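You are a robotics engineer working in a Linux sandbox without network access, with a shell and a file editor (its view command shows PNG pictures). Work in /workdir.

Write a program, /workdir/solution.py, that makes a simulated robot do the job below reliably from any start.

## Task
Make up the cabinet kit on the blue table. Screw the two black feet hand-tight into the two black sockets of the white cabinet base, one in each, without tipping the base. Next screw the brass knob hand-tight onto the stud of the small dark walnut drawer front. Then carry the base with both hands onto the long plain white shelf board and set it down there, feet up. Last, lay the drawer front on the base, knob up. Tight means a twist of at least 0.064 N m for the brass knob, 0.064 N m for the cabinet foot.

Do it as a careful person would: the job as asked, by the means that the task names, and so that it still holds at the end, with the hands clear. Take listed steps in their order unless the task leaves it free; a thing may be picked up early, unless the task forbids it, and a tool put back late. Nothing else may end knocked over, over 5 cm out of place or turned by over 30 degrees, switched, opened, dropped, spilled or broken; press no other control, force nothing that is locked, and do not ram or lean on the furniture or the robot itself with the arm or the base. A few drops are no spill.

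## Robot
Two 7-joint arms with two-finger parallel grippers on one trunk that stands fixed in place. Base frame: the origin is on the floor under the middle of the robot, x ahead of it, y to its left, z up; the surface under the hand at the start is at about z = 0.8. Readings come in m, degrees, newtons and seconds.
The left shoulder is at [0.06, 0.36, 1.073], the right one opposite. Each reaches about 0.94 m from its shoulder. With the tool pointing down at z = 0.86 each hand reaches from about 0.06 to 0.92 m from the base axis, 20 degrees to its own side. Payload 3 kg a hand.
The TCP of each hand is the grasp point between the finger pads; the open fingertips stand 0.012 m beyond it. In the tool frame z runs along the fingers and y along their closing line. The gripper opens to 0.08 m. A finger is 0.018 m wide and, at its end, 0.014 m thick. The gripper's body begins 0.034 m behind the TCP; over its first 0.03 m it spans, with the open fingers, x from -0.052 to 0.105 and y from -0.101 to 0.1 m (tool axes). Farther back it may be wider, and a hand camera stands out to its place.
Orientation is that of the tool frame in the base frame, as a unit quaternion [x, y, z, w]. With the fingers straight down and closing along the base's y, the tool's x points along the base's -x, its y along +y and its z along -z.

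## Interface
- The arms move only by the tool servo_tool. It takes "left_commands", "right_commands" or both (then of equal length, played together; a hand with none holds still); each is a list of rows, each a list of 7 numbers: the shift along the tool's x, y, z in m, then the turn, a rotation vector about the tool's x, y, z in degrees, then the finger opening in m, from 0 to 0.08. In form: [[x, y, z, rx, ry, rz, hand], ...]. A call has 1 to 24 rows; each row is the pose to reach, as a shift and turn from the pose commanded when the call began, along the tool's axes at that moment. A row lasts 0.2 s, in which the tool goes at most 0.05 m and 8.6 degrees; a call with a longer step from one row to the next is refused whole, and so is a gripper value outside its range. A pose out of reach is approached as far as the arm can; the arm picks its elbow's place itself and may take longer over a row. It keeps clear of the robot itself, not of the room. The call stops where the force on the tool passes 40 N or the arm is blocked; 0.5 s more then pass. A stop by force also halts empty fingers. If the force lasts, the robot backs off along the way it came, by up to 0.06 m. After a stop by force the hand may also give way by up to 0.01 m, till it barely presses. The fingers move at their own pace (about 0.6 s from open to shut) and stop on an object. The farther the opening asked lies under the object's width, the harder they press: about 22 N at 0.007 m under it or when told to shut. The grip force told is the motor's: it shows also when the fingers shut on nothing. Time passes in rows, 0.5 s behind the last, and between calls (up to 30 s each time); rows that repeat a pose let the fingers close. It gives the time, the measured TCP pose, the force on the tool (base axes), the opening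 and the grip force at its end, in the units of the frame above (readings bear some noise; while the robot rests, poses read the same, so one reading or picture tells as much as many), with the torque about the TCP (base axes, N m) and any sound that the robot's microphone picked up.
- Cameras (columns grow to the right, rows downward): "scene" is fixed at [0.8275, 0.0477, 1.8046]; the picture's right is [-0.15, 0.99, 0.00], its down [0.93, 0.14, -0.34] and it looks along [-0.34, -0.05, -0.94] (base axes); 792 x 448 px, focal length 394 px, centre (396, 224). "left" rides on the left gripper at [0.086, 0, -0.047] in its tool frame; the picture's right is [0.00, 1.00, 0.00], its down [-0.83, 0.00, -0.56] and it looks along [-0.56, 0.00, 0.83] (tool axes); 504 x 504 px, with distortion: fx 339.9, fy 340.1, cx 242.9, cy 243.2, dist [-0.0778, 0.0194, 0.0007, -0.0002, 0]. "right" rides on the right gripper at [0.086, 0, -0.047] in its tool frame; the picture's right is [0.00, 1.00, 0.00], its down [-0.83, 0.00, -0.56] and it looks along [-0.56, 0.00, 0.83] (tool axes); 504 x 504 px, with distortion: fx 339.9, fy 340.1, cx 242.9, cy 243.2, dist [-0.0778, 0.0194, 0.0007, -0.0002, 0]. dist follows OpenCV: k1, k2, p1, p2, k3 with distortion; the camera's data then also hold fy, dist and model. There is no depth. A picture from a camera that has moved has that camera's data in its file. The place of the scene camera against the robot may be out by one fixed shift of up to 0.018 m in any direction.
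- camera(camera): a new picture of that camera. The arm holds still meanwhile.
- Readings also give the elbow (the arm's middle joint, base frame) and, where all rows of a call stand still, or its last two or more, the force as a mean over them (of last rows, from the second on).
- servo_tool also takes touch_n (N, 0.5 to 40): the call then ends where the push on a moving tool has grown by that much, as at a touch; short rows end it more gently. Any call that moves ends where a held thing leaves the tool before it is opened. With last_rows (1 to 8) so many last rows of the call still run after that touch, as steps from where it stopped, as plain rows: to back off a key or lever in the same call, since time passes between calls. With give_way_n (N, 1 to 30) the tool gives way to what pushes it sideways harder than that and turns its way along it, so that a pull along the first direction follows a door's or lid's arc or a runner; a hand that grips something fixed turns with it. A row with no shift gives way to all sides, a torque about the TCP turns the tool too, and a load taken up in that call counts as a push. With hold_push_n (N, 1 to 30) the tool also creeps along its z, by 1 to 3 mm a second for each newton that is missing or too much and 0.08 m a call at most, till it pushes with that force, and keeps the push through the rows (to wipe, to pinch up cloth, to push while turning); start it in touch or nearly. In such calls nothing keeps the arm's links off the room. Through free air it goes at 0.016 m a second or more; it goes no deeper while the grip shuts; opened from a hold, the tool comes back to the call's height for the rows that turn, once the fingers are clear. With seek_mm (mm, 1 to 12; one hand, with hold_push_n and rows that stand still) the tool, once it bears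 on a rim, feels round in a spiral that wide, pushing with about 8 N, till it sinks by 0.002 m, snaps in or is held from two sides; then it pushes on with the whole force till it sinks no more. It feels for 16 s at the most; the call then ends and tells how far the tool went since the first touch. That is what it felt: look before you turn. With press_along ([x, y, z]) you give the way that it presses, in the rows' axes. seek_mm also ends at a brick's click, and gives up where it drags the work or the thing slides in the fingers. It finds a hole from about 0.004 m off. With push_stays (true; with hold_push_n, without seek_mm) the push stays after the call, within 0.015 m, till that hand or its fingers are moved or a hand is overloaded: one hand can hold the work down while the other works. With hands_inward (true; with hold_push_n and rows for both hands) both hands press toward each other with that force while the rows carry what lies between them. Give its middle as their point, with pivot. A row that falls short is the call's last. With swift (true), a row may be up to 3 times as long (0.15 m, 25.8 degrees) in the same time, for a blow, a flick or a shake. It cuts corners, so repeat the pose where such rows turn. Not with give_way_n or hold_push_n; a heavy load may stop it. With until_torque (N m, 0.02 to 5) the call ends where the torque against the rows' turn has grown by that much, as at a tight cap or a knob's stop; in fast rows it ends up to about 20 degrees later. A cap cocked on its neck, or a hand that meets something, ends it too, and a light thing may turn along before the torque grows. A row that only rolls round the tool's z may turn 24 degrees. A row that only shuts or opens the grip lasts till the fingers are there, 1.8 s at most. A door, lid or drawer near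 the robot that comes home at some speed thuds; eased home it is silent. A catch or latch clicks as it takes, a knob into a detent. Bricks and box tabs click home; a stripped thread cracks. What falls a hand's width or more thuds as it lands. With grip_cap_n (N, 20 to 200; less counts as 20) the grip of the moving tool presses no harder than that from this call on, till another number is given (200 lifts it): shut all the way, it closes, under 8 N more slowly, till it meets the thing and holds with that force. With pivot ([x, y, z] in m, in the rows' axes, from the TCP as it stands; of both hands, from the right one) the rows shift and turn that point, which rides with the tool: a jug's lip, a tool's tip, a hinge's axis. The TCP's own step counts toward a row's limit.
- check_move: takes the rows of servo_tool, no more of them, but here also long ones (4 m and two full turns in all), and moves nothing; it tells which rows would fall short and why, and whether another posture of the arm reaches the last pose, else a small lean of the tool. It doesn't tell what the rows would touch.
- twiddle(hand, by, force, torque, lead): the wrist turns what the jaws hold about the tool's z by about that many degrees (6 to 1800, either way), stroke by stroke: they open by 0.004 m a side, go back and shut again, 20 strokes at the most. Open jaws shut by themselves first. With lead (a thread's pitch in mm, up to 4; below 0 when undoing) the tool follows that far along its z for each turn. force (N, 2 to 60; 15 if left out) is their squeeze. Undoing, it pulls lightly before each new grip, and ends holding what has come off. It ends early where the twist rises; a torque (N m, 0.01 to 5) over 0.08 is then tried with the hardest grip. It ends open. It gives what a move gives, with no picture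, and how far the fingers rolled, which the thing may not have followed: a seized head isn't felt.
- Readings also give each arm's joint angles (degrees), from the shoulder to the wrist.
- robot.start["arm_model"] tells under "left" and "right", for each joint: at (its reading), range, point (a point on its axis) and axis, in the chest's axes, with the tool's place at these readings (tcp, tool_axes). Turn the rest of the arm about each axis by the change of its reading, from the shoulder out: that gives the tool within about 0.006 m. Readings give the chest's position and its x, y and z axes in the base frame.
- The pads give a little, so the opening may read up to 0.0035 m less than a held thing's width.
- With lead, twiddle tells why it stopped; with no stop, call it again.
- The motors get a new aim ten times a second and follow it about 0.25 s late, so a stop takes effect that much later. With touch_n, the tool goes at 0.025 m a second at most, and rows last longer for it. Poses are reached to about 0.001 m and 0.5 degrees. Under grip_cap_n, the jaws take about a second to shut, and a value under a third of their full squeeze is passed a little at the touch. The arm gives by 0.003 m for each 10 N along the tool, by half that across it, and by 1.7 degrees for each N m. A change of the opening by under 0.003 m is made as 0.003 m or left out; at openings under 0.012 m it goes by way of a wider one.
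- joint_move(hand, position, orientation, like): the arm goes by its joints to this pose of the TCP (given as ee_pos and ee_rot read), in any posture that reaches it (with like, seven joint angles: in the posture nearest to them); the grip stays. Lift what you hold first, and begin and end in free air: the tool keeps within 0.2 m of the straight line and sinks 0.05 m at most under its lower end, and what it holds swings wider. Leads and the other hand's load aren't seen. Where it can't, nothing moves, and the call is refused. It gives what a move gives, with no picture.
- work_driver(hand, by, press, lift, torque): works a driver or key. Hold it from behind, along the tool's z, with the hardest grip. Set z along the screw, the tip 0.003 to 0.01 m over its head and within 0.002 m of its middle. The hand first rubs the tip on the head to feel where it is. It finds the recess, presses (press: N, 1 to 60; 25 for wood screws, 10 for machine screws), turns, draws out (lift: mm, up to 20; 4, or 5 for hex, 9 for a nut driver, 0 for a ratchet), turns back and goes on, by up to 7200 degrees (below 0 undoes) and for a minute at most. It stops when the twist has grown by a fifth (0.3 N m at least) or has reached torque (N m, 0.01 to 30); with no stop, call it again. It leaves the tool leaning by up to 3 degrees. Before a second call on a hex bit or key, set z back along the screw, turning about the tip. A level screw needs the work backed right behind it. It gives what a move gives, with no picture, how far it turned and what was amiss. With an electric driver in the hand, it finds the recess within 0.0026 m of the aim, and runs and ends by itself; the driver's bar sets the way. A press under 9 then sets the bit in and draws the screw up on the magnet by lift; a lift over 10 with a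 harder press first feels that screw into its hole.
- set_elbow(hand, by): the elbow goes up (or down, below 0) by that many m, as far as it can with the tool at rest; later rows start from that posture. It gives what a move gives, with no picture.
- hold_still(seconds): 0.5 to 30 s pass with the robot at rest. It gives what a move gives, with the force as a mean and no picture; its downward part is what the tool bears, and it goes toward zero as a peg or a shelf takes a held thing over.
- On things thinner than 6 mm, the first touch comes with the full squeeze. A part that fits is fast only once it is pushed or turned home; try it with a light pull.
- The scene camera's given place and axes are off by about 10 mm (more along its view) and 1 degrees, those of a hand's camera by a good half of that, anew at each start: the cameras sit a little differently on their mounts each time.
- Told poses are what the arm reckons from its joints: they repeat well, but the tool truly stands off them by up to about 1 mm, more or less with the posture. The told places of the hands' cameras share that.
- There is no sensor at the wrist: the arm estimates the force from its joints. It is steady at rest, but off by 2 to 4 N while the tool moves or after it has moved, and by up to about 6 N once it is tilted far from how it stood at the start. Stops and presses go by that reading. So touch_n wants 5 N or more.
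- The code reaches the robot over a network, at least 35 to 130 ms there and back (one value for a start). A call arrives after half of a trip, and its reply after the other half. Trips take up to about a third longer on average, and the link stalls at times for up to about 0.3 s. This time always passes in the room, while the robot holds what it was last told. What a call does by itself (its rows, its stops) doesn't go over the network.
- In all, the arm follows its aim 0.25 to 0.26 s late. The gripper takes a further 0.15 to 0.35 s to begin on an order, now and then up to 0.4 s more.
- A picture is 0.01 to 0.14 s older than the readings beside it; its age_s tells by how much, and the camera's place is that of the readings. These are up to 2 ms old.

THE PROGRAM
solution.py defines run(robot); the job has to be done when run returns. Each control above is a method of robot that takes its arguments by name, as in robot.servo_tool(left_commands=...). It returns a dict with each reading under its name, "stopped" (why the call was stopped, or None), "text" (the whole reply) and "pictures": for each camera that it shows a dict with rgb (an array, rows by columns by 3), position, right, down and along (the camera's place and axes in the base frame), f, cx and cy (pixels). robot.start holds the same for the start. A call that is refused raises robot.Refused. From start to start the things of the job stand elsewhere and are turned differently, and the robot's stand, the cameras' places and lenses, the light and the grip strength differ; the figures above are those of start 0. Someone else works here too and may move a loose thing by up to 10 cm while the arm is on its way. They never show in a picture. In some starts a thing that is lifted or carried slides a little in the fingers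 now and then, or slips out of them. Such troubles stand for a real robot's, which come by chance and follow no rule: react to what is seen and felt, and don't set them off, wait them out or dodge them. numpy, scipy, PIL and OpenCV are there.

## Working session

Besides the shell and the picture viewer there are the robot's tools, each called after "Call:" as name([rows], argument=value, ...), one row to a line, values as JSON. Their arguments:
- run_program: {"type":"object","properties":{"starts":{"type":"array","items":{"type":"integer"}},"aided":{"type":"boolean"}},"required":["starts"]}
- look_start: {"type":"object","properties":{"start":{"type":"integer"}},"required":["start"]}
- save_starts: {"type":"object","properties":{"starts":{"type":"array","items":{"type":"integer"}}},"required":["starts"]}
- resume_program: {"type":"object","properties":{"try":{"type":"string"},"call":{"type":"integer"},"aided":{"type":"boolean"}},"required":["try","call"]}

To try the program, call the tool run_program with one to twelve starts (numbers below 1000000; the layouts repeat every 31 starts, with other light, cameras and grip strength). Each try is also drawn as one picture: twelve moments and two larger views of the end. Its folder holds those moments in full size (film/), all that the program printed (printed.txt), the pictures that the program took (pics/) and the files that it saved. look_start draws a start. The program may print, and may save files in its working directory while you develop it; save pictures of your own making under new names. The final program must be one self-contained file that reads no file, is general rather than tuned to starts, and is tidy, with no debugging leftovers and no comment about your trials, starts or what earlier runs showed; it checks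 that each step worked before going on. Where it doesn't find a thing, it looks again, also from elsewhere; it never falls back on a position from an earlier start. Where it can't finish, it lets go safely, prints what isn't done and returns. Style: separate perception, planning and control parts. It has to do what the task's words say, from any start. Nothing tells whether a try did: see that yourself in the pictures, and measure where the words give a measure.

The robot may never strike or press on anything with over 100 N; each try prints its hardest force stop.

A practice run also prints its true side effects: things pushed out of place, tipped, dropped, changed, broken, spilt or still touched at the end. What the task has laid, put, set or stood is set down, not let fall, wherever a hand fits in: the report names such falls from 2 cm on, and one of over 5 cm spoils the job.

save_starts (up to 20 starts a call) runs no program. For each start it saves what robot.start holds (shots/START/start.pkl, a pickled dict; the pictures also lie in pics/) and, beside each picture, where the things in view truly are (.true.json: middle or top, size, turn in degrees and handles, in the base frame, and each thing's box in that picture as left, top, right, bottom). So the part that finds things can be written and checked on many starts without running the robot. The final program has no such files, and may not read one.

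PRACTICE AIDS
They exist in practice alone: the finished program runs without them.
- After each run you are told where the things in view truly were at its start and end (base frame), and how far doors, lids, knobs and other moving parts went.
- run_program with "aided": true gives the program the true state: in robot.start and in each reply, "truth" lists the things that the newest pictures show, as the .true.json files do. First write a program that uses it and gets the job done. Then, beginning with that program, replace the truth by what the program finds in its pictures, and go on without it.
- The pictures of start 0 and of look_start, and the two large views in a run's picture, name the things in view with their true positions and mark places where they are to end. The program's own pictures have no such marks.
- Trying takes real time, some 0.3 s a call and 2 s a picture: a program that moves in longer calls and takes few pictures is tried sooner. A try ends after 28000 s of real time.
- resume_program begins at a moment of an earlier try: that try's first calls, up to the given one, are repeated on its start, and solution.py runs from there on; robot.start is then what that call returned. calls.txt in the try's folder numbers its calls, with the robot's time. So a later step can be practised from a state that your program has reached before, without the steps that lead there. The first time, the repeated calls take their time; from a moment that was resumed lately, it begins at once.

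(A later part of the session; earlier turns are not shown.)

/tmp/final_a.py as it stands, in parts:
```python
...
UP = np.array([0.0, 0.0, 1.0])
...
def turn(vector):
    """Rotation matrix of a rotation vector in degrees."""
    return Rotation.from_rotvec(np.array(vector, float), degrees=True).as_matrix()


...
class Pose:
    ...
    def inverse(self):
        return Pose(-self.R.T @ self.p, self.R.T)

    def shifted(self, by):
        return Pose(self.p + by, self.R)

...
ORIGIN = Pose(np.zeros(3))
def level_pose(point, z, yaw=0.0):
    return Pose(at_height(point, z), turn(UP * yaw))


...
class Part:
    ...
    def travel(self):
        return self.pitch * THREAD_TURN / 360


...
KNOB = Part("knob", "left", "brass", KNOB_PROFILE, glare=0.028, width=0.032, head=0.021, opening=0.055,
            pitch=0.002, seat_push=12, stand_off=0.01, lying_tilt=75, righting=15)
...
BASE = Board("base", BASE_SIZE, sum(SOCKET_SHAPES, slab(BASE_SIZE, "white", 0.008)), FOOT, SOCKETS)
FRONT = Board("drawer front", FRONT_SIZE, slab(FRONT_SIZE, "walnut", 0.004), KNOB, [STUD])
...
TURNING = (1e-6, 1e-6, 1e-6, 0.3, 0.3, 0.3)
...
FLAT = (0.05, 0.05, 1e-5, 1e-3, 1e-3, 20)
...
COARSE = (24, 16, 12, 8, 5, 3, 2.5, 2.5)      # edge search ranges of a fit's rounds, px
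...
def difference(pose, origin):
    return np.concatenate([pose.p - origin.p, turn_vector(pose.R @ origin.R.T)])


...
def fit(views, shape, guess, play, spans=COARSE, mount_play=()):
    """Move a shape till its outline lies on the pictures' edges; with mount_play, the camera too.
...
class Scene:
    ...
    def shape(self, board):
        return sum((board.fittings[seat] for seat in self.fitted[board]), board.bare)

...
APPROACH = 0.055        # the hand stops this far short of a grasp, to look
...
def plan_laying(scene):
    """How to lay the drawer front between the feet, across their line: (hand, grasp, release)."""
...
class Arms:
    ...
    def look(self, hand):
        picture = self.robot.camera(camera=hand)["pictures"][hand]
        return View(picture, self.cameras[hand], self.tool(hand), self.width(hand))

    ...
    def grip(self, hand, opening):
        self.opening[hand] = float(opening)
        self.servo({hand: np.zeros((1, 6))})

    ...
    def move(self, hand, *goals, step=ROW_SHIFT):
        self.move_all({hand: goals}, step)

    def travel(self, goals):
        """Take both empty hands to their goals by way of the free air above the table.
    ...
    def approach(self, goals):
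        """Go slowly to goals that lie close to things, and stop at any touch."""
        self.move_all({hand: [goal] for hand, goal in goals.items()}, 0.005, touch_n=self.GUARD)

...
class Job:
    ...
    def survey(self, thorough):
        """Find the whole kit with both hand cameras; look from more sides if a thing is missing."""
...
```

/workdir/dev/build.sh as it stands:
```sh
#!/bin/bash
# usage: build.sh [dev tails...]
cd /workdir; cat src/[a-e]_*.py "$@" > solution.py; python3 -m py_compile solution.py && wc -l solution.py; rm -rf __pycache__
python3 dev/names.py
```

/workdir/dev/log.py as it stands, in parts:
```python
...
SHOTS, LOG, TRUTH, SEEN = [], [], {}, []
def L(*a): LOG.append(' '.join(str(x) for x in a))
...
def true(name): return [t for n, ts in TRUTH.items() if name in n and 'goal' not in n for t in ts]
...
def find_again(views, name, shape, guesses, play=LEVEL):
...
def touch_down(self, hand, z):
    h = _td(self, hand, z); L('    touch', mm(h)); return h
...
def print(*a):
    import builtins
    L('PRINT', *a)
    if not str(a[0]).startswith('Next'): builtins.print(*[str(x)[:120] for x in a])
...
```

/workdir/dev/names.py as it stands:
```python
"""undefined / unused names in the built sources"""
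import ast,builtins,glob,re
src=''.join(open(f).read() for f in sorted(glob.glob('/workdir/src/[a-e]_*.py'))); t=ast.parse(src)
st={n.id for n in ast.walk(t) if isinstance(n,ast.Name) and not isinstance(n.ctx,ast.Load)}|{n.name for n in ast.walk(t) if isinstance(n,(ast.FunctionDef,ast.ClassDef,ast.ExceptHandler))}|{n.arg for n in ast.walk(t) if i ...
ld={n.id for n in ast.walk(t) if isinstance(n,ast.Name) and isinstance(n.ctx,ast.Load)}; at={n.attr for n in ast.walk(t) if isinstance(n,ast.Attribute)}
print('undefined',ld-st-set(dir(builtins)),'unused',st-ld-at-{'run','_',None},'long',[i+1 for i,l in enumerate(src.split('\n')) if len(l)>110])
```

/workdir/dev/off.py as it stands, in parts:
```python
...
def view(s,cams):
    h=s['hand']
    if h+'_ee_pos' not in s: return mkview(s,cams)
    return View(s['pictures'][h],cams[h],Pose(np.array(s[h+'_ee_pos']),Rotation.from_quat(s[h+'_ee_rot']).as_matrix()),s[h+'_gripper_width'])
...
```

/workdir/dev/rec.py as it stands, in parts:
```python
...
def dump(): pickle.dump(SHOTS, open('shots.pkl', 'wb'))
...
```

```bash
cd /workdir && sed -n 1,330p src/b_perception.py
```

```text
# =============================================================================
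# Perception
# =============================================================================

# How far a fit may stray from its guess: x, y, z in m, then turns about them in degrees.
FIXED = (1e-6, 1e-6, 1e-6, 1e-4, 1e-4, 1e-4)
TURNING = (1e-6, 1e-6, 1e-6, 0.3, 0.3, 0.3)
STANDING = (0.05, 0.05, 1e-5, 1e-3, 1e-3, 1e-3)
UPRIGHT = (0.05, 0.05, 0.02, 1e-3, 1e-3, 1e-3)
FLAT = (0.05, 0.05, 1e-5, 1e-3, 1e-3, 20)
LEVEL = (0.05, 0.05, 0.001, 1e-3, 1e-3, 20)
SWINGING = (0.05, 0.05, 1e-5, 30, 30, 1e-3)
FREE = (0.05, 0.05, 0.02, 30, 30, 30)

COARSE = (24, 16, 12, 8, 5, 3, 2.5, 2.5)      # edge search ranges of a fit's rounds, px
FINE = (10, 6, 4, 2.5, 2.5, 2.5)

CELL = 0.004                                   # of the maps of the table
MAP_X, MAP_Y = np.arange(0.10, 1.08, CELL), np.arange(-0.62, 0.62, CELL)
MAP_XY = np.stack(np.meshgrid(MAP_X, MAP_Y, indexing="ij"), axis=-1)
CLUTTER_HEIGHT = 0.055                         # taken for all that is neither table nor kit


def map_index(points):
    points = np.asarray(points)
    return tuple(np.clip(np.rint((points[..., k] - axis[0]) / CELL).astype(int), 0, len(axis) - 1)
                 for k, axis in enumerate((MAP_X, MAP_Y)))


def fill(image, points, value):
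    """Paint the convex hull of (column, row) points."""
    fine = np.rint(np.clip(points, -1e4, 1e4) * 16).astype(np.int32, order="C")
    cv2.fillConvexPoly(image, cv2.convexHull(fine), value, shift=4)


def fill_map(image, points, value):
    fill(image, (points[:, 1::-1] - [MAP_Y[0], MAP_X[0]]) / CELL, value)


def grown(image, radius):
    size = 2 * round(radius) + 1
    return cv2.dilate(image, cv2.getStructuringElement(cv2.MORPH_ELLIPSE, (size, size)))


def opened(image, size):
    return cv2.morphologyEx(image.astype(np.uint8), cv2.MORPH_OPEN, np.ones((size, size), np.uint8))


def sample(image, pixels):
    return ndimage.map_coordinates(image, [pixels[..., 1], pixels[..., 0]], order=1)


class Camera:
    """What has been learnt of a hand camera: its colour cast, and how it is off its told place."""

    TABLE_HUE = np.array([0.87, 1.0, 1.15])
    WHITE = 180.0

    def __init__(self):
        self.gains = None
        self.mount = Pose(np.zeros(3))      # in the tool frame
        self.placed = self.aimed = False    # whether the mount's shift and its turn are known

    def balance(self, rgb):
        """The first picture sets the gains: its bluish part is table, its bright part shelf."""
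        if self.gains is None:
            pixels = cv2.blur(rgb, (7, 7))[::3, ::3].reshape(-1, 3)
            pixels = pixels[pixels[:, 1] > 60]
            warmth = np.log((pixels[:, 0] + 1) / (pixels[:, 2] + 1))
            table = np.median(pixels[np.abs(warmth - np.percentile(warmth, 15)) < 0.08], axis=0)
            level = self.WHITE / np.percentile(pixels[:, 1], 93)
            self.gains = (level * self.TABLE_HUE * table[1] / table).astype(np.float32)
        return rgb * self.gains


class View:
    """A hand camera's picture, undistorted and sorted into the colours of the kit."""

    def __init__(self, picture, camera, tool, opening):
        self.camera, self.tool = camera, tool
        axes = np.array([picture["right"], picture["down"], picture["along"]]).T
        told = Pose(np.array(picture["position"]), Rotation.from_matrix(axes).as_matrix())
        self.told = tool.inverse() @ told
        self.f, self.centre = picture["f"], np.array([picture["cx"], picture["cy"]])
        pinhole = np.array([[self.f, 0, picture["cx"]], [0, self.f, picture["cy"]], [0, 0, 1]])
        lens = pinhole.copy()
        lens[1, 1] = picture.get("fy", self.f)
        rgb = cv2.undistort(np.asarray(picture["rgb"], np.float32), lens,
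                            np.array(picture.get("dist", np.zeros(5)), float), None, pinhole)
        self.rgb = camera.balance(rgb)
        self.frame = np.pad(np.ones_like(rgb[3:-3, 3:-3, 0]), 3)
        self.clear = self.frame.copy()
        self._sort_colours()
        if not camera.placed:
            place_camera(self, opening)
        self._hide_fingers(opening)

    @property
    def pose(self):
        return self.tool @ self.camera.mount @ self.told

    def _sort_colours(self):
        """masks tell where each colour is; contrasts fall sharply at that colour's outline."""
        red, green, blue = cv2.split(cv2.GaussianBlur(self.rgb, (0, 0), 0.8) + 6)
        warmth, yellow = np.log(red / blue), np.log(green / np.sqrt(red * blue))
        brass = (warmth > 0.3) & (yellow > 0.07)
        table = (warmth < -0.14) & (green > 42) & (np.abs(yellow) < 0.08)
        walnut = (warmth > 0.1) & (yellow < 0.05) & (green < 140) & (red > 1.08 * green)
        grey = ~(brass | table | walnut) & (warmth < 0.25)
        groove = cv2.morphologyEx(np.log(blue), cv2.MORPH_BLACKHAT, np.ones((7, 7), np.uint8))
        masks = dict(brass=brass, table=table, walnut=walnut, groove=grown(groove, 1) > 0.12,
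                     black=grey & (green < 115), white=grey & (green > 100))
        self.masks = {name: mask.astype(np.float32) for name, mask in masks.items()}
        self.contrasts = dict(white=red, black=-70 * np.log(blue + 4), brass=2 * (green - blue),
                              walnut=2 * (red - blue) - 0.3 * blue)

    def _hide_fingers(self, opening):
        margin = 0.001 if self.camera.placed else 0.01
        sections = [(0.012, -0.001, 0.014), (-0.005, -0.001, 0.016), (-0.04, 0.006, 0.03)]
        for side, stretch in product((-1, 1), (sections[:2], sections[1:])):
            corners = [(x * (0.009 + margin), side * (opening / 2 + y), z + margin)
                       for z, inner, outer in stretch
                       for y in (inner - margin, outer + margin) for x in (-1, 1)]
            fill(self.clear, self.project(self.tool.apply(corners)), 0)
        body = list(product((-0.02, 0.02), (-0.1, 0.1), (-0.033 + margin, -0.06)))
        fill(self.clear, self.project(self.tool.apply(body)), 0)

    def silhouette(self, shape, pose):
        image = np.zeros(self.clear.shape, np.uint8)
        for piece in shape:
            fill(image, self.project(pose.apply(piece.vertices)), 1)
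        return image

    def without(self, things):
        """This view with the places of some (shape, pose) pairs left out."""
        view = copy(self)
        for shape, pose in things:
            view.clear = view.clear * (1 - grown(self.silhouette(shape, pose), 4))
        return view

    def without_colour(self, colour):
        view = copy(self)
        view.clear = self.clear * (1 - grown(opened(self.masks[colour], 7), 5))
        return view

    def with_fingers(self):
        view = copy(self)
        view.clear = self.frame
        return view

    def project(self, points):
        local = self.pose.inverse().apply(points)
        return self.centre + self.f * local[..., :2] / np.maximum(local[..., 2:], 1e-4)

    def on_level(self, pixel, z):
        """The point at height z that a pixel shows."""
        pose = self.pose
        ray = pose.R @ np.append((np.asarray(pixel) - self.centre) / self.f, 1)
        return pose.p + ray * (z - pose.p[2]) / ray[2]

    def pixels_per_metre(self, point):
        return self.f / max(self.pose.inverse().apply(point)[2], 1e-3)


def outline(view, shape, pose):
    """Yield for each piece its colour, its visible outline points and their normals in the picture."""
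    eye = pose.inverse().apply(view.pose.p)
    for piece in shape:
        rays = piece.points - eye
        chosen = np.flatnonzero(np.sum(rays * piece.face_a, 1) * np.sum(rays * piece.face_b, 1) < 0)
        for other in shape:
            if other is not piece and len(chosen):
                until = np.inf if other.colour == piece.colour else 0.999
                chosen = chosen[~other.crossed_by(eye, rays[chosen], until)]
        outward = np.cross(piece.tangents[chosen], rays[chosen])
        outward *= np.sign(np.sum(outward * (piece.face_a + piece.face_b)[chosen], 1))[:, None]
        normals = (outward @ pose.R.T @ view.pose.R)[:, :2]
        normals /= np.linalg.norm(normals, axis=1, keepdims=True) + 1e-12
        points = pose.apply(piece.points[chosen])
        seen = sample(view.clear, view.project(points)) > 0.99
        if seen.any():
            yield piece.colour, points[seen], normals[seen]


def edge_offsets(view, colour, points, normals, span):
    """How many px outward of each outline point the colour's edge lies; NaN where there is none."""
    steps = np.arange(-span - 2, span + 2.01, 0.5)
    pixels = view.project(points)[:, None] + steps[:, None] * normals[:, None]
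    contrast, mask = sample(view.contrasts[colour], pixels), sample(view.masks[colour], pixels)
    fall = contrast[:, 2:-4] - contrast[:, 4:-2]
    before, here, after = fall[:, :-2], fall[:, 1:-1], fall[:, 2:]
    steps = steps[4:-4]
    merit = (here * (here >= before) * (here > after) * mask[:, :-8] * (1 - 0.7 * mask[:, 8:])
             * sample(view.clear, pixels[:, 8:]) * (1 - 0.5 * np.abs(steps) / span))
    best = np.arange(len(points)), merit.argmax(axis=1)
    bend = np.maximum(2 * here[best] - before[best] - after[best], 1e-6)
    offsets = steps[best[1]] + 0.25 * (after[best] - before[best]) / bend
    return np.where(merit[best] > 2.5, offsets, np.nan)


def edge_equations(views, shape, pose, span):
    """The edge offsets of all views, and how they change with the pose and with the camera's mount."""
    offsets, slopes = [np.zeros(0)], [np.zeros((0, 12))]
    for view in views:
        camera = view.pose
        for colour, points, normals in outline(view, shape, pose):
            local = camera.inverse().apply(points)
            depth = local[:, 2:]
            inward = -np.sum(normals * local[:, :2], 1, keepdims=True) / depth
            by_local = view.f / depth * np.hstack([normals, inward])
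            by_world = by_local @ camera.R.T
            offsets.append(edge_offsets(view, colour, points, normals, span))
            by_turn, by_swing = (np.radians(np.cross(points - centre, by_world))
                                 for centre in (pose.p, view.tool.p))
            slopes.append(np.hstack([by_world, by_turn,
                                     -by_world @ view.tool.R, -by_swing @ view.tool.R]))
    return np.concatenate(offsets), np.vstack(slopes)


def difference(pose, origin):
    return np.concatenate([pose.p - origin.p, turn_vector(pose.R @ origin.R.T)])


def stepped(pose, step):
    return Pose(pose.p + step[:3], turn(step[3:]) @ pose.R)


def fit(views, shape, guess, play, spans=COARSE, mount_play=()):
    """Move a shape till its outline lies on the pictures' edges; with mount_play, the camera too.

    Returns the pose and the share of the outline that the pictures bear out.
    """
    pose, camera = guess, views[0].camera
    mount_guess, play = camera.mount, np.array(play + mount_play)
    for span in spans:
        offsets, slopes = edge_equations(views, shape, pose, span)
        found = np.isfinite(offsets)
        if found.sum() < 10:
            return pose, 0.0
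        offsets, slopes = offsets[found], slopes[found, :len(play)] * play
        strayed = np.append(difference(pose, guess), difference(camera.mount, mount_guess))[:len(play)]
        step = np.zeros(len(play))
        for scale in (span, span / 2, span / 4, span / 4):
            weighted = slopes.T / (1 + ((offsets - slopes @ step) / scale) ** 2)
            step = np.linalg.solve(weighted @ slopes + np.eye(len(play)),
                                   weighted @ offsets - strayed / play)
        step *= play
        pose = stepped(pose, step[:6])
        if mount_play:
            camera.mount = stepped(camera.mount, step[6:])
    offsets, _ = edge_equations(views, shape, pose, spans[-1])
    return pose, float(np.sum(np.abs(offsets) < 0.7 * spans[-1]) / max(len(offsets), 20))


def place_camera(view, opening):
    """Find the shift of a camera's mount from where its picture shows the finger pads."""
    pads, camera = pad_shape(opening), view.camera
    _, points, normals = zip(*outline(view, pads, view.tool))
    points, normals = np.vstack(points)[::3], np.vstack(normals)[::3]
    shifts = np.mgrid[-0.025:0.025:0.0012, -0.018:0.018:0.0012, -0.03:0.03:0.0012].reshape(3, -1).T
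    pixels = view.project(points - (shifts @ view.tool.R.T)[:, None])
    darkness = cv2.GaussianBlur(view.contrasts["black"], (0, 0), 2)
    fall = sample(darkness, pixels - 4 * normals) - sample(darkness, pixels + 4 * normals)
    merit = np.clip(fall, -40, 40) * sample(view.masks["black"], pixels - 4 * normals)
    camera.mount = Pose(shifts[merit.sum(axis=1).argmax()])
    _, score = fit([view], pads, view.tool, FIXED, FINE, (0.01, 0.01, 0.01, 0.3, 0.02, 0.3))
    camera.placed = score > 0.55
    if not camera.placed:
        camera.mount = Pose(np.zeros(3))


def aim_cameras(views):
    """Find the turn of each camera's mount from how the bare base looks from different sides."""
    for camera in {view.camera for view in views if view.camera.placed and not view.camera.aimed}:
        mount = camera.mount
        own = [view for view in views if view.camera is camera]
        guess = next(match_board(views, BASE.bare, TABLE_Z))
        camera.aimed = fit(own, BASE.bare, guess, FLAT, COARSE, TURNING)[1] > 0.6
        if not camera.aimed:
            camera.mount = mount


def best_fit(views, shape, guesses, play):
    return max((fit(views, shape, guess, play) for guess in guesses), key=lambda found: found[1])


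def find_again(views, name, shape, guesses, play=LEVEL):
    """The exact pose of a thing that should be near one of the guesses; unless FREE, at their height."""
    pose, score = best_fit(views, shape, guesses, play)
    if score < 0.4 or (play is not FREE and abs(pose.p[2] - guesses[0].p[2]) > 0.008):
        raise Setback(f"the {name} is not where it was")
    return pose if play is FREE else pose.at(guesses[0].p[2])


@dataclass
class Scene:
    """Where the things were last seen, and which seats have their part screwed in."""
    poses: dict = field(default_factory=dict)
    fitted: dict = field(default_factory=lambda: {board: [] for board in BOARDS})
    loose: dict = field(default_factory=lambda: {FOOT: [], KNOB: []})
    clutter: np.ndarray = field(default_factory=lambda: np.zeros(MAP_XY.shape[:2], np.uint8))
    from_joint: np.ndarray = field(default_factory=lambda: np.ones(MAP_XY.shape[:2]))

    def shape(self, board):
        return sum((board.fittings[seat] for seat in self.fitted[board]), board.bare)

    def free_seats(self, board):
        return [seat for seat in range(len(board.seats)) if seat not in self.fitted[board]]

    def seat(self, board, seat):
        return self.poses[board] @ Pose(board.seats[seat])

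    def things(self, *but):
        """The (shape, pose) pairs of the kit, but for those with the poses given."""
        things = [(self.shape(board), pose) for board, pose in self.poses.items()]
        things += [(part.shape, pose) for part, poses in self.loose.items() for pose in poses]
        return [(shape, pose) for shape, pose in things if pose not in but]

    def relief(self, *but, under=np.inf):
        """A map of heights. With under, only what begins below that height counts."""
        heights = (TABLE_Z + CLUTTER_HEIGHT * self.clutter).astype(np.float32)
        solids = [pose.apply(piece.vertices) for shape, pose in self.things(*but) for piece in shape]
        for solid in sorted(solids, key=lambda points: points[:, 2].max()):
            if solid[:, 2].min() < under:
                fill_map(heights, solid, float(solid[:, 2].max()))
        return heights

    def support(self, points, boards=BOARDS):
        """The height of the table, or of the board that lies there."""
```

```bash
cd /workdir && sed -n '330,$p' src/b_perception.py
```

```text
        """The height of the table, or of the board that lies there."""
        heights = np.full(np.shape(points)[:-1], TABLE_Z)
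        for board in boards:
            pose = self.poses[board]
            over = board.inset(pose, points) > 0
            heights = np.maximum(heights, over * (pose.p[2] + board.size[2]))
        return heights

    def lies_on(self, board, lower):
        pose, under = self.poses.get(board), self.poses.get(lower)
        return (pose is not None and pose.tilt < 3 and abs(pose.p[2] - under.p[2] - lower.size[2]) < 0.006
                and lower.inset(under, board.rim(pose)).min() > -0.004)


def colour_map(views, colour, z):
    """For each cell at height z: in how many views it has that colour, and in how many it is seen."""
    points = np.dstack([MAP_XY, np.full(MAP_XY.shape[:2], z)])
    votes = seen = 0
    for view in views:
        pixels = view.project(points)
        votes = votes + sample(view.masks[colour] * view.clear, pixels)
        seen = seen + sample(view.clear, pixels)
    return votes, seen


def table_top(views):
    """The cells within the outline of the blue table."""
    top = opened(colour_map(views, "table", TABLE_Z)[0] > 0.5, 9)
    if top.any():
        fill(top, np.argwhere(top)[:, ::-1], 1)
    return grown(top, 0.03 / CELL) > 0


def match_board(views, shape, z):
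    """Yield the level poses at which a shape's plan matches the maps of its colours, the best first."""
    on_table, yaws = table_top(views), np.arange(0, 360, 4)
    half = int(apart(vertices_of(shape), ORIGIN.p).max() / CELL) + 6
    merits = np.zeros((len(yaws), *on_table.shape), np.float32)
    for piece in shape:
        votes, seen = colour_map(views, piece.colour, z + piece.vertices[:, 2].max())
        evidence = np.where(on_table, (2 * votes - seen) / np.maximum(seen, 1), -1)
        for yaw, merit in zip(yaws, merits):
            inside = np.zeros((2 * half + 1, 2 * half + 1), np.float32)
            fill(inside, (piece.vertices @ turn(UP * yaw).T)[:, 1::-1] / CELL + half, 1)
            around = grown(inside, 4) - inside
            merit += cv2.filter2D(evidence, -1, inside / inside.sum() - 0.5 * around / around.sum())
    for _ in range(3):
        k, *cell = np.unravel_index(merits.argmax(), merits.shape)
        yield level_pose(MAP_XY[tuple(cell)], z, yaws[k])
        alike = np.abs(wrap(yaws - yaws[k], 180)) < 20
        merits[alike[:, None, None] & (apart(MAP_XY, MAP_XY[tuple(cell)]) < 0.04)] = -np.inf


def find_board(views, scene, board):
    """A board on the table or on the boards found before it, level or not; None if it isn't seen.

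    Where both ways round look alike, it is taken to lie the way that it last did.
    """
    lower, shape, last = BOARDS[:BOARDS.index(board)], scene.shape(board), scene.poses.get(board)
    landmarks = shape if board is BASE else board.bare
    if board is not FRONT:
        views = [view.without_colour("walnut") for view in views]
    guesses = list(match_board(views, landmarks, TABLE_Z))
    z = float(scene.support(guesses[0].p, lower))
    if z > TABLE_Z:
        guesses = list(match_board(views, landmarks, z))
    pose, score = best_fit(views, shape, [level_pose(guess.p, scene.support(guess.p, lower), guess.yaw)
                                          for guess in guesses + [last] if guess], FLAT)
    if last:
        other = fit(views, shape, pose.turned(UP * 180, pose.p), FLAT)
        pose, score = max((pose, score), other, key=lambda found: found[1] + 0.08 * (
            abs(wrap(found[0].yaw - last.yaw)) < 90))
    if scene.support(board.rim(pose), lower).max() > TABLE_Z or score < 0.7:
        askew, askew_score = fit(views, shape, pose, FREE)
        if askew_score > score + 0.1 and (askew.tilt > 2.5 or abs(askew.p[2] - pose.p[2]) > 0.007):
            pose, score = askew, askew_score
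    return pose if score > 0.58 else None


def resting_poses(part, point, z):
    """A part upright, upside down, then lying in all directions, with its middle over a point."""
    vertices, poses = vertices_of(part.shape), []
    for tilt, way in [(0, 0), (180, 0), *product([part.lying_tilt], range(0, 360, 15))]:
        rotation = turn(tilt * direction(way))
        origin = point - rotation[:, 2] * 0.75 * part.head
        poses.append(Pose(at_height(origin, z - (vertices @ rotation[2]).min()), rotation))
    return poses


def overlap(silhouette, region, clear):
    return np.sum(silhouette * region * clear) / max(np.sum(np.maximum(silhouette, region) * clear), 1)


def likeness(views, part, pose):
    """How well the part's colour fills its silhouette and no more; one view in three may be blocked."""
    shares = []
    for view in views:
        silhouette = view.silhouette(part.shape, pose)
        if sample(view.clear, view.project(pose.apply(vertices_of(part.shape)))).mean() > 0.7:
            around = grown(silhouette, 0.25 * part.width * view.pixels_per_metre(pose.p))
            blurred = grown(silhouette, 1) * grown(1 - silhouette, 1)
            shares.append(overlap(silhouette, view.masks[part.colour] * around, view.clear * (1 - blurred)))
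    shares = sorted(shares)[len(shares) // 3:]
    return sum(shares) / (len(shares) + 0.2)


def part_blobs(view, scene, part, waist):
    """Yield the patches of a picture that have the part's colour and size, each with its place.

    Patches are cut apart where they are narrower than waist.
    """
    scale = view.pixels_per_metre(view.on_level(view.centre, TABLE_Z + part.width / 2))
    mask = opened(view.masks[part.colour] * view.clear, 5)
    count, labels = cv2.connectedComponents(1 - grown(1 - mask, scale * waist / 2))
    for label in range(1, count):
        blob = grown(np.uint8(labels == label), scale * waist / 2)
        centroid = np.argwhere(blob).mean(axis=0)[::-1]
        point = view.on_level(centroid, TABLE_Z + part.width / 2)
        size = np.sqrt(blob.sum()) / view.pixels_per_metre(point)
        on_map = MAP_X[0] < point[0] < MAP_X[-1] and MAP_Y[0] < point[1] < MAP_Y[-1]
        if on_map and 0.55 < size / part.width < 2.0:
            yield blob, centroid, float(scene.support(point))


def guess_part(view, part, blob, centroid, z):
    """The poses on either end, and the best lying pose, that would explain a patch."""
    poses = []
    for pose in resting_poses(part, np.zeros(3), z):
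        middle = pose.apply(UP * 0.75 * part.head)
        poses.append(pose.shifted(view.on_level(centroid, middle[2]) - middle))
    return *poses[:2], max(poses[2:], key=lambda pose: overlap(
        view.silhouette(part.shape, pose), blob, view.clear))


def gap_under(scene, part, pose):
    points = pose.apply(vertices_of(part.shape))
    contact = points[points[:, 2] < points[:, 2].min() + 0.001].mean(axis=0)
    return contact[2] - float(scene.support(contact))


def part_candidates(views, scene, part, waist):
    """Yield (merit, pose) for every pose at rest that explains a patch; one upright may be on a seat."""
    for view in views:
        for blob in part_blobs(view, scene, part, waist):
            for guess in guess_part(view, part, *blob):
                pose, _ = fit(views, part.shape, guess, UPRIGHT if guess.on_end else FREE, COARSE[1:])
                lowest = -0.007 if pose.tilt < 45 else -0.015
                highest = 0.007 if pose.tilt > 135 else 0.022
                if lowest < (gap := gap_under(scene, part, pose)) < highest:
                    propped = gap > 0.007 or abs(pose.tilt - guess.tilt) > 18
                    yield likeness(views, part, pose) - 0.05 * propped - 0.02 * (pose.tilt > 1), pose


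def find_parts(views, scene, part, count):
    """Up to count loose parts. One that isn't seen at once may touch something of its own colour."""
    fittings = [(scene.shape(board)[1:], pose) for board, pose in scene.poses.items()]
    views, found = [view.without(fittings) for view in views], []
    for waist in (0, 0.7 * part.width):
        for merit, pose in sorted(part_candidates(views, scene, part, waist), key=lambda pair: -pair[0]):
            distinct = all(apart(part.head_of(pose), part.head_of(other)) > 0.7 * part.width
                           for other in found)
            if merit > 0.68 and distinct:
                found.append(settled(scene, part, pose))
        if len(found) >= count:
            break
    return found[:count]


def settled(scene, part, pose):
    """A part's pose, put exactly on end on what it stands on, or no flatter than it can lie."""
    z = float(scene.support(pose.p))
    if pose.tilt < 12:
        return level_pose(pose.p, z if pose.p[2] < z + 0.007 else pose.p[2])
    if pose.tilt > 135:
        return Pose(at_height(part.head_of(pose), z + part.profile[-1][1]), turn((180, 0, 0)))
    pose = pose.turned(lean_of(pose.axis) * min(part.lying_tilt / pose.tilt - 1, 0), part.head_of(pose))
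    return pose.shifted(-UP * np.clip(gap_under(scene, part, pose), -0.008, 0))


def find_clutter(views, scene):
    """The cells that no view shows as bare table, and that are no part of the kit."""
    kit = grown((Scene(scene.poses, scene.fitted, scene.loose).relief() > TABLE_Z + 0.001)
                .astype(np.uint8), 3)
    votes, _ = colour_map(views, "table", TABLE_Z)
    _, seen = colour_map([view.without(scene.things()) for view in views], "table", TABLE_Z)
    shaded = (seen < 0.5) & (grown(kit, 0.05 / CELL) > 0)
    return opened((votes < 0.5) & (kit == 0) & ~shaded, 4)


def find_joint(views, scene):
    """Each cell's distance from the straight groove in which two table tops meet."""
    votes, seen = colour_map(views, "groove", TABLE_Z)
    groove = (votes > 0.4 * seen) & (grown(scene.relief(), 4) < TABLE_Z + 0.001)
    lines = cv2.HoughLines(groove.astype(np.uint8), 1, np.radians(0.5), round(0.2 / CELL))
    if lines is None:
        return scene.from_joint
    (offset, angle), (rows, columns) = lines.reshape(-1, 2)[0], np.indices(groove.shape)
    return CELL * np.abs(columns * np.cos(angle) + rows * np.sin(angle) - offset)


def read_scene(views, scene):
    """Bring the scene up to date from views of the whole table; returns what wasn't found."""
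    if not scene.fitted[BASE]:
        aim_cameras(views)
    for board in BOARDS:
        pose = find_board(views, scene, board)
        if pose is None:
            return [board]
        scene.poses[board] = pose
    missing = []
    for board in (BASE, FRONT):
        count = len(scene.free_seats(board))
        scene.loose[board.part] = find_parts(views, scene, board.part, count) if count else []
        if len(scene.loose[board.part]) < count:
            missing.append(board.part)
    scene.clutter = find_clutter(views, scene)
    scene.from_joint = find_joint(views, scene)
    return missing


def find_stud(view, front):
    """The root of the stud, from its bright end; failing that, the middle of the drawer front."""
    tip = front.apply(STUD + UP * STUD_LENGTH)
    scale, expected = view.pixels_per_metre(tip), view.project(tip)
    rows, columns = np.indices(view.clear.shape)
    near = np.hypot(columns - expected[0], rows - expected[1]) < 0.004 * scale
    near &= view.clear > 0
    shine = cv2.GaussianBlur(view.rgb[..., 2], (0, 0), 1)[near]
    if len(shine) == 0 or shine.max() < np.median(shine) + 25:
        return front.apply(STUD)
    weights = np.maximum(shine - (shine.max() + np.median(shine)) / 2, 0)
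    pixel = [np.average(axis[near], weights=weights) for axis in (columns, rows)]
    return view.on_level(pixel, tip[2]) - UP * STUD_LENGTH


def turned_with(scene, board, seat, least, most):
    """Guesses for a board that has turned clockwise about a seat, by an angle in this range."""
    return [scene.poses[board].turned(-UP * angle, scene.seat(board, seat).p)
            for angle in np.arange(least, most + 1, 3.5)]


def find_seat(view, scene, board, seat):
    """The exact place of a seat, from close by."""
    pose = scene.poses[board] = find_again([view], board.name, scene.shape(board), [scene.poses[board]])
    if board is FRONT:
        return find_stud(view, pose)
    return find_again([view], "socket", SOCKET_SHAPES[seat], [pose], STANDING).apply(SOCKETS[seat])


def find_held(view, part, assumed):
    """A part's pose in the tool frame; it may have slid between the pads, or swung about them."""
    if part.colour != "black":
        view = view.with_fingers()
    guesses = [view.tool @ assumed.turned((0, swing, 0), np.zeros(3)).shifted(UP * slide)
               for slide, swing in product((0, 0.006, 0.012), (0, -12, 12, -25, 25))]
    pose = find_again([view], part.name, part.shape_in_hand, guesses, FREE)
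    if abs(pose.p[2] - guesses[0].p[2]) < 0.003:
        pose, _ = fit([view], part.shape_in_hand, pose.at(guesses[0].p[2]), SWINGING, FINE)
    return view.tool.inverse() @ pose
```

```bash
cd /workdir && cat dev/off.py; echo -----; cat dev/rec.py | head -40; echo ----; cat dev/ed.py; echo ----; cat dev/st.py; nproc; grep -h "held \[" runs/0[234]*/log.txt | python3 -c "
import sys,re
import numpy as np
for l in sys.stdin:
    m=re.search(r'held \[(.*?)\] tilt (\S+)',l); v=np.array(m[1].split(),float)
    if np.linalg.norm(v)>4: print(v,m[2])
"
```

```text
import sys,pickle,time,glob; sys.path.insert(0,'/workdir/dev')
import numpy as np
np.set_printoptions(precision=4,suppress=True,linewidth=170)
for f in sorted(glob.glob('/workdir/src/[a-e]_*.py')): exec(compile(open(f).read(),f,'exec'))
from mont import mont
CAMT=Pose(np.array([0.0858,0,-0.0478]),np.array([[0,1,0],[-0.8268,0,-0.5625],[-0.5625,0,0.8268]]).T)
def mkview(s,cams,opening=0.08):
    h=list(s['pictures'])[0]; p=s['pictures'][h]
    told=Pose(np.array(p['position']),Rotation.from_matrix(np.array([p['right'],p['down'],p['along']]).T).as_matrix())
    return View(p,cams[h],told@CAMT.inverse(),s.get(h+'_gripper_width',opening))
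def tp(s,name):
    return [level_pose(t['centre'],t['foot_top_z'][0],t['yaw']) for t in s['truth'] if name in t['name']]
def draw(v,items=(),sc=1):
    im=np.clip(v.rgb[...,::-1]*(0.6+0.4*v.clear[...,None]),0,255).astype(np.uint8); im=cv2.resize(im,None,fx=sc,fy=sc,interpolation=cv2.INTER_CUBIC)
    for shape,pose in items:
        for c,P,N in outline(v,shape,pose):
            for u in v.project(P): cv2.circle(im,tuple(np.rint((u+.5)*sc-.5).astype(int).tolist()),1,(0,0,255),-1)
    return im
def classes(v):
    im=np.full(v.rgb.shape,(200,0,200),np.uint8)
    for n,c in dict(table=(200,120,60),white=(255,255,255),black=(0,0,0),walnut=(30,60,140),brass=(0,220,255)).items(): im[v.masks[n]>0]=c
    im[(v.masks['white']*v.masks['black'])>0]=128
    return im
def load(run):
    S=pickle.load(open(glob.glob(f'/workdir/runs/{run}/shots.pkl')[0],'rb'))
    for s in S:
        for h,p in s['pictures'].items():
            s['hand']=h
            if p['rgb'].ndim<3: p['rgb']=cv2.imdecode(p['rgb'],1)
    return S
def view(s,cams):
    h=s['hand']
    if h+'_ee_pos' not in s: return mkview(s,cams)
    return View(s['pictures'][h],cams[h],Pose(np.array(s[h+'_ee_pos']),Rotation.from_quat(s[h+'_ee_rot']).as_matrix()),s[h+'_gripper_width'])
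def relief_im(sc,extra=()):
    r=sc.relief(); im=cv2.applyColorMap(((r-0.8)/0.125*255).clip(0,255).astype(np.uint8),cv2.COLORMAP_VIRIDIS); im=cv2.resize(im,None,fx=2,fy=2,interpolation=cv2.INTER_NEAREST)
    for pts,col in extra:
        for p in np.reshape(pts,(-1,3)): cv2.circle(im,(int((p[1]-MAP_Y[0])/CELL*2+1),int((p[0]-MAP_X[0])/CELL*2+1)),1,col,-1)
    return im
def report(sc,S):
    T={}
    for s in S:
        for t in s['truth']: T[(t['name'],tuple(t['centre']))]=t
    out=[]
    for b,p in sc.poses.items():
        t=[t for t in T.values() if b.name in t['name']]
        out.append(f"{b.name} {((p.p[:2]-t[-1]['centre'][:2])*1000).round(1)} {wrap(p.yaw-t[-1]['yaw'],180):.1f} z{p.p[2]:.3f}" if t else f"{b.name} {p.p} {p.yaw:.1f} tilt {p.tilt:.1f}")
    for part,ps in sc.loose.items():
        for p in ps:
            c=p.apply(UP*part.profile[-1][1]/2); ts=[t for t in T.values() if part.name in t['name']]
            out.append(f"{part.name} {((c-min(ts,key=lambda t:apart(t['centre'],c))['centre'])*1000).round(1) if ts else c} tilt {p.tilt:.0f}")
    print(' | '.join(out))
def replay(run,upto=6):
    S=load(run); c={h:Camera() for h in HANDS}; V=[view(s,c) for s in S[:upto]]; sc=Scene(); read_scene(V,sc); return S,c,sc
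def truths(s,*names):
    return [(t['name'].split()[-1],t['centre'],t['yaw'],t.get('tilt'),t.get('foot_top_z')) for t in s['truth'] if any(n in t['name'] for n in names) and 'yaw' in t]
def drawfit(v,shape,pose,span=2.5,sc=1):
    im=draw(v,sc=sc)
    for c,P,N in outline(v,shape,pose):
        o=edge_offsets(v,c,P,N,span)
        for u,e in zip(v.project(P),o): cv2.circle(im,tuple(np.rint((u+.5)*sc-.5).astype(int).tolist()),2,(0,255,0) if abs(e)<.7*span else (0,0,255),-1)
    return im
-----


import pickle
np.set_printoptions(precision=4, suppress=True, linewidth=200)
SHOTS = []
def _look(self, hand):
    r = self.robot.camera(camera=hand)
    picture = r["pictures"][hand]
    SHOTS.append({**{k: v for k, v in self.readings.items() if k.startswith(hand) or k == 'time'}, 'truth': r.get('truth', []),
                  'pictures': {hand: {**picture, 'rgb': cv2.imencode('.png', np.asarray(picture['rgb']))[1]}}})
    if 'truth' in r: self.readings['truth'] = r['truth']
    return View(picture, self.cameras[hand], self.tool(hand), self.width(hand))
Arms.look = _look
def dump(): pickle.dump(SHOTS, open('shots.pkl', 'wb'))
def true(arms, name): return [t for t in arms.readings.get('truth', []) if name in t['name']]
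----
A='/workdir/src/a_head.py';B='/workdir/src/b_perception.py';C='/workdir/src/c_planning.py';D='/workdir/src/d_control.py';E='/workdir/src/e_job.py';LOGF='/workdir/dev/log.py'
def sub(f,a,b):
    s=open(f).read(); assert s.count(a)==1,(f,a,s.count(a)); open(f,'w').write(s.replace(a,b))
def block(f,start,end,new):
    s=open(f).read(); i=s.index(start); j=s.index(end,i) if end else len(s); open(f,'w').write(s[:i]+new+s[j:])
----
"""one-paragraph statistics of runs"""
import sys,re,glob,ast
for f in sorted(sum((glob.glob(f'/workdir/runs/{a}*/log.txt') for a in sys.argv[1:]),[])):
    L=open(f).read().split('\n'); o=[]; sc={}; n=0; tilt=0; stage=''; like=[]
    for l in L:
        m=re.match(r'  \[(\d+)\]',l)
        if m: n=int(m[1])
        if l.startswith('PRINT Next'): stage=l.split()[2]
        if m:=re.match(r'    again (\S+) ([\d.]+)',l): sc[m[1]]=min(sc.get(m[1],1),float(m[2]))
        elif m:=re.match(r'    held \[(.*?)\] tilt ([\d.]+)',l):
            v=[float(x) for x in m[1].split()]
            if max(map(abs,v))>2.5 or float(m[2])>1.2: o.append(f'held{v}/{m[2]}'.replace(' ',''))
        elif m:=re.match(r'    touch (\S+)',l): o.append('t'+m[1])
        elif m:=re.match(r'    turned (\S+) Tz (\S+)',l): o.append(f'{float(m[1]):.0f}'+('!' if float(m[2])>0.55 else ''))
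        elif m:=re.match(r'      truth base .*\] \S+ (\d+)',l): tilt=max(tilt,int(m[1])) if stage=='screw' else tilt
        elif l.startswith(('PRINT Setback','    AGAIN','PRINT Not')): o.append(f'<{n} {l.strip().replace("PRINT ","")[:95]}>')
        elif l.startswith(('swing','drag','stand_up','retighten','carry_base','lay_front','is_attached','    ->')): o.append(l.split()[-1] if '->' in l else l.split()[0].upper()[:5])
        elif l.startswith('  scene'):
            like+=map(float,re.findall(r'like ([\d.]+)',l))
            if not l.startswith('  scene []'): o.append(f'<{n} missing {l.split("]")[0][9:]}>')
    print(f.split('/')[-2],' '.join(o),'| min',*[f'{k} {v}' for k,v in sc.items() if v<0.75],'like',min(like,default=0),'tilt' if tilt else '',tilt or '')
2
[-17.6   1.6   8.7] 13.0
[-2.7  4.7 14.8] 4.0
[-3.3  2.8 11.4] 3.0
[ 3.  -0.   7.2] 22.8
[-1.3 -0.2  4.3] 24.4
[-9.6 -0.1 13.3] 0.5
[-4.6 -0.1  4.7] 2.5
[ 3.7  0.1 -3.8] 0.2
[-3.7  0.3  3.3] 3.2
[ 4.5  0.3 -3.5] 3.3
[-4.6 -0.5  4.2] 2.1
[ 5.7  1.2 -0.8] 35.4
[-3.3  0.4  3.3] 2.9
[ 4.  -0.4 -4.1] 1.1
[-3.6 -0.1  3.7] 2.8
[ 8.9  0.3 -6. ] 64.4
[ 2.2 -0.1  9.8] 0.9
[-2.9  0.1  3.2] 2.6
[ 3.4  0.3 -3.4] 3.1
[-3.1  0.2  3.4] 3.6
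[-3.   0.1  3.2] 2.9
[-21.6  -8.9   9.1] 45.0
[-4.9  4.4 -5.6] 35.1
[-7.6 -0.7 14.6] 2.2
[-8.4 -0.2 14.6] 2.0
[-6.8  0.  15.3] 1.6
[-6.7 -0.4 15.1] 1.1
[-11.    0.5   0. ] 39.5
[ -6.6  -6.9 -10.3] 42.6
[-9.3  2.6 13.8] 3.1
```

```bash
cd /workdir && cat > dev/x6.py <<'EOF'


def run(robot):
    job = Job(robot); arms, scene = job.arms, job.scene
    scene.fitted[BASE], scene.fitted[FRONT] = [0, 1], [0]
    try:
        job.survey(False)
        for off, lean in [((0, 0, 0), 0), ((0.009, 0, -0.009), 0), ((-0.004, 0, -0.004), 15), ((0.004, 0, -0.006), -15)]:
            hand, grasp, release = plan_laying(scene)
            arms.opening[hand] = KNOB.opening
            arms.travel({**PARKED, hand: grasp.shifted(UP * APPROACH)})
            scene.poses[FRONT] = find_again([arms.look(hand)], 'drawer front', scene.shape(FRONT), [scene.poses[FRONT]])
            hand, grasp, release = plan_laying(scene)
            bad = grasp @ Pose(np.array(off), turn((0, lean, 0)))
            arms.approach({hand: bad}); arms.grip(hand, 0)
            L('CASE', off, lean, len(SHOTS), *difference(grasp.inverse() @ scene.poses[FRONT], ORIGIN))
            arms.move(hand, bad.shifted(UP * 0.04), grasp.shifted(UP * 0.045), step=0.01); arms.look(hand)
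            for x, dz in [(0.26, 0.02), (0.19, 0.04), (0.12, 0.05), (0.06, 0.05), (0, 0.05)]:
                arms.move(hand, release.shifted([x, 0, dz]), step=0.02); arms.look(hand)
            arms.move(hand, release.shifted([0.26, 0, 0.05]), bad.shifted(UP * 0.04), step=0.02)
            arms.touch_down(hand, bad.p[2]); arms.grip(hand, KNOB.opening)
    finally:
        pickle.dump(SHOTS, open('shots.pkl', 'wb')); open('log.txt', 'w').write('\n'.join(LOG) + '\n')
EOF
dev/build.sh dev/log.py dev/x6.py
```

```text
1948 solution.py
undefined set() unused {'__post_init__', '__matmul__', '__init__'} long []
```

Call:
resume_program(try="042_start9002", call=181, aided=true)

```text
start 9002: the program crashed; ended at 374 s after 11 calls; force stops 0; side effects: none; picture: runs/048_start9002/film.png
truly, at the start (base frame, m): upturned cabinet base middle [0.739, -0.025, 0.815], turned 19.0 degrees; walnut drawer front middle [0.827, 0.215, 0.809], turned -174.0 degrees; white cabinet shelf middle [0.4, -0.05, 0.808], turned 90.0 degrees; brass knob middle [0.7, 0.15, 0.814], turned 90.0 degrees; meter power button middle [0.67, 0.365, 0.836], slid to -0.0 (shut 0.0, open 0.003); cabinet foot middle [0.68, -0.25, 0.839], turned 90.0 degrees; moisture meter middle [0.641, 0.365, 0.814], turned 90.0 degrees; nail batten middle [0.39, 0.37, 0.819], turned 92.0 degrees; cabinet foot middle [0.83, -0.25, 0.839], turned 90.0 degrees
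truly, at the end (base frame, m): upturned cabinet base middle [0.4, -0.05, 0.831], turned -89.0 degrees; walnut drawer front middle [0.803, 0.251, 0.809], turned 173.0 degrees; white cabinet shelf middle [0.4, -0.05, 0.808], turned 90.0 degrees; brass knob middle [0.803, 0.251, 0.832], turned -65.0 degrees; moisture meter middle [0.641, 0.365, 0.814], turned 90.0 degrees; cordless driver battery middle [0.688, 0.52, 0.83], turned 90.0 degrees; cabinet foot middle [0.402, -0.14, 0.885], turned -80.0 degrees; table fence middle [0.585, -0.761, 0.82], slid to 0.0 (shut 0.0, open 0.42); nail batten middle [0.39, 0.37, 0.819], turned 92.0 degrees
truly, parts that move: meter power button slides from 0 (shut) to 3 (open) mm: -0 at the start, -0 to -0 on the way, -0 at the end; table fence slides from 0 (shut) to 420 (open) mm: 0 at the start, 0 to 0 on the way, 0 at the end; third castor fork turns from 0 (shut) to 360 (open) degrees: 0 at the start, 0 to 0 on the way, 0 at the end; second castor fork turns from 0 (shut) to 360 (open) degrees: 0 at the start, 0 to 0 on the way, 0 at the end; first nail slides from 0 (shut) to 20 (open) mm: 0 at the start, 0 to 0 on the way, 0 at the end; second nail slides from 0 (shut) to 20 (open) mm: 0 at the start, 0 to 0 on the way, 0 at the end
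Traceback (most recent call last):
  File "solution.py", line 1937, in run
    scene.poses[FRONT] = find_again([arms.look(hand)], 'drawer front', scene.shape(FRONT), [scene.poses[FRONT]])
                         ~~~~~~~~~~^^^^^^^^^^^^^^^^^^^^^^^^^^^^^^^^^^^^^^^^^^^^^^^^^^^^^^^^^^^^^^^^^^^^^^^^^^^^^
  File "solution.py", line 1869, in find_again
    try: pose = _fa(views, name, shape, guesses, play)
                ~~~^^^^^^^^^^^^^^^^^^^^^^^^^^^^^^^^^^^
  File "solution.py", line 547, in find_again
    raise Setback(f"the {name} is not where it was")
<run_path>.Setback: the drawer front is not where it was
```

```bash
cd /workdir && grep -v "truth" runs/048_start9002/log.txt | cut -c1-220 | tail -8; cat dev/basedrop.py | head -40
```

```text
  [6] shot 3 right
  [7] t 363.9 18  l [0.6802, 0.24, 1.1496] roll -28/-20 lean 19.9 F [0.9, 1.1, 0.3] Tz -0.05 w 0.0797 r [0.68, -0.2802, 1.1499] roll 31/25 lean 20.3 F [0.3, -0.4, 1.0] Tz -0.1 w 0.0799  
  [8] shot 4 left
  [9] shot 5 right
  scene [] 5.4 s | shelf [ 0.3972 -0.0505  0.8   ] 90.5 tilt 0.0 | base [ 0.399 -0.05   0.816] 92.1 tilt 0.0 | drawer front [0.8066 0.2515 0.7895] 173.3 tilt 0.3
  [10] t 373.9 17  l [0.8051, 0.2516, 0.883] roll -5/5 lean 0.1 F [1.0, 1.8, 1.3] Tz -0.14 w 0.0545 r [0.5001, -0.44, 1.0801] roll -35/-33 lean 0.3 F [0.5, 0.1, 0.5] Tz -0.03 w 0.0799  
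  [11] shot 6 left
    AGAIN FAILED drawer front 0.83 [-3.5 -0.9  9.5]


_init = Job.__init__
def _i(self, robot):
    _init(self, robot); self.scene.fitted[BASE] = [0, 1]; self.scene.fitted[FRONT] = [0]; JOB.append(self)
JOB = []; Job.__init__ = _i
_bear = Arms.bear; DONE = []
def bear(self, before, after, count, squeeze):
    x = (self.tool('left').p[0] + self.tool('right').p[0]) / 2
    if not DONE and x < JOB[0].scene.poses[SHELF].p[0] + 0.225:
        DONE.append(1); JOB[0].spread_hands(); return
    _bear(self, before, after, count, squeeze)
Arms.bear = bear
```

```bash
cd /workdir && cat > dev/late.py <<'EOF'


_init = Job.__init__
def _i(self, robot):
    _init(self, robot); self.scene.fitted[BASE] = [0, 1]; self.scene.fitted[FRONT] = [0]; JOB.append(self)
JOB = []; Job.__init__ = _i
_rs2 = read_scene
def read_scene(views, scene):
    for camera in {view.camera for view in views if not view.camera.aimed}:
        t = true('base')[0]; own = [view for view in views if view.camera is camera]
        guess = level_pose(t['centre'], t['centre'][2] - 0.015, t['yaw'])
        fit(own, scene.shape(BASE), guess, FLAT, COARSE, TURNING); camera.aimed = True
    return _rs2(views, scene)
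EOF
dev/build.sh dev/log.py dev/late.py dev/x6.py
```

```text
1961 solution.py
undefined set() unused {'__post_init__', '__matmul__', '__init__'} long []
```

Call:
resume_program(try="042_start9002", call=181, aided=true)

```text
start 9002: the program ran to its end; ended at 511 s after 92 calls; force stops 0; side effects: none; picture: runs/049_start9002/film.png
truly, at the start (base frame, m): upturned cabinet base middle [0.739, -0.025, 0.815], turned 19.0 degrees; walnut drawer front middle [0.827, 0.215, 0.809], turned -174.0 degrees; white cabinet shelf middle [0.4, -0.05, 0.808], turned 90.0 degrees; brass knob middle [0.7, 0.15, 0.814], turned 90.0 degrees; meter power button middle [0.67, 0.365, 0.836], slid to -0.0 (shut 0.0, open 0.003); cabinet foot middle [0.68, -0.25, 0.839], turned 90.0 degrees; moisture meter middle [0.641, 0.365, 0.814], turned 90.0 degrees; nail batten middle [0.39, 0.37, 0.819], turned 92.0 degrees; cabinet foot middle [0.83, -0.25, 0.839], turned 90.0 degrees
truly, at the end (base frame, m): upturned cabinet base middle [0.4, -0.05, 0.831], turned -89.0 degrees; walnut drawer front middle [0.804, 0.251, 0.809], turned 174.0 degrees; white cabinet shelf middle [0.4, -0.05, 0.808], turned 90.0 degrees; brass knob middle [0.804, 0.251, 0.832], turned -65.0 degrees; moisture meter middle [0.641, 0.365, 0.814], turned 90.0 degrees; cordless driver battery middle [0.688, 0.52, 0.83], turned 90.0 degrees; cabinet foot middle [0.402, -0.14, 0.885], turned -80.0 degrees; first nail middle [0.392, 0.31, 0.854], slid to 0.0 (shut 0.0, open 0.02); table fence middle [0.585, -0.761, 0.82], slid to 0.0 (shut 0.0, open 0.42); nail batten middle [0.39, 0.37, 0.819], turned 92.0 degrees
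truly, parts that move: meter power button slides from 0 (shut) to 3 (open) mm: -0 at the start, -0 to -0 on the way, -0 at the end; first nail slides from 0 (shut) to 20 (open) mm: 0 at the start, 0 to 0 on the way, 0 at the end; second nail slides from 0 (shut) to 20 (open) mm: 0 at the start, 0 to 0 on the way, 0 at the end; table fence slides from 0 (shut) to 420 (open) mm: 0 at the start, 0 to 0 on the way, 0 at the end
```

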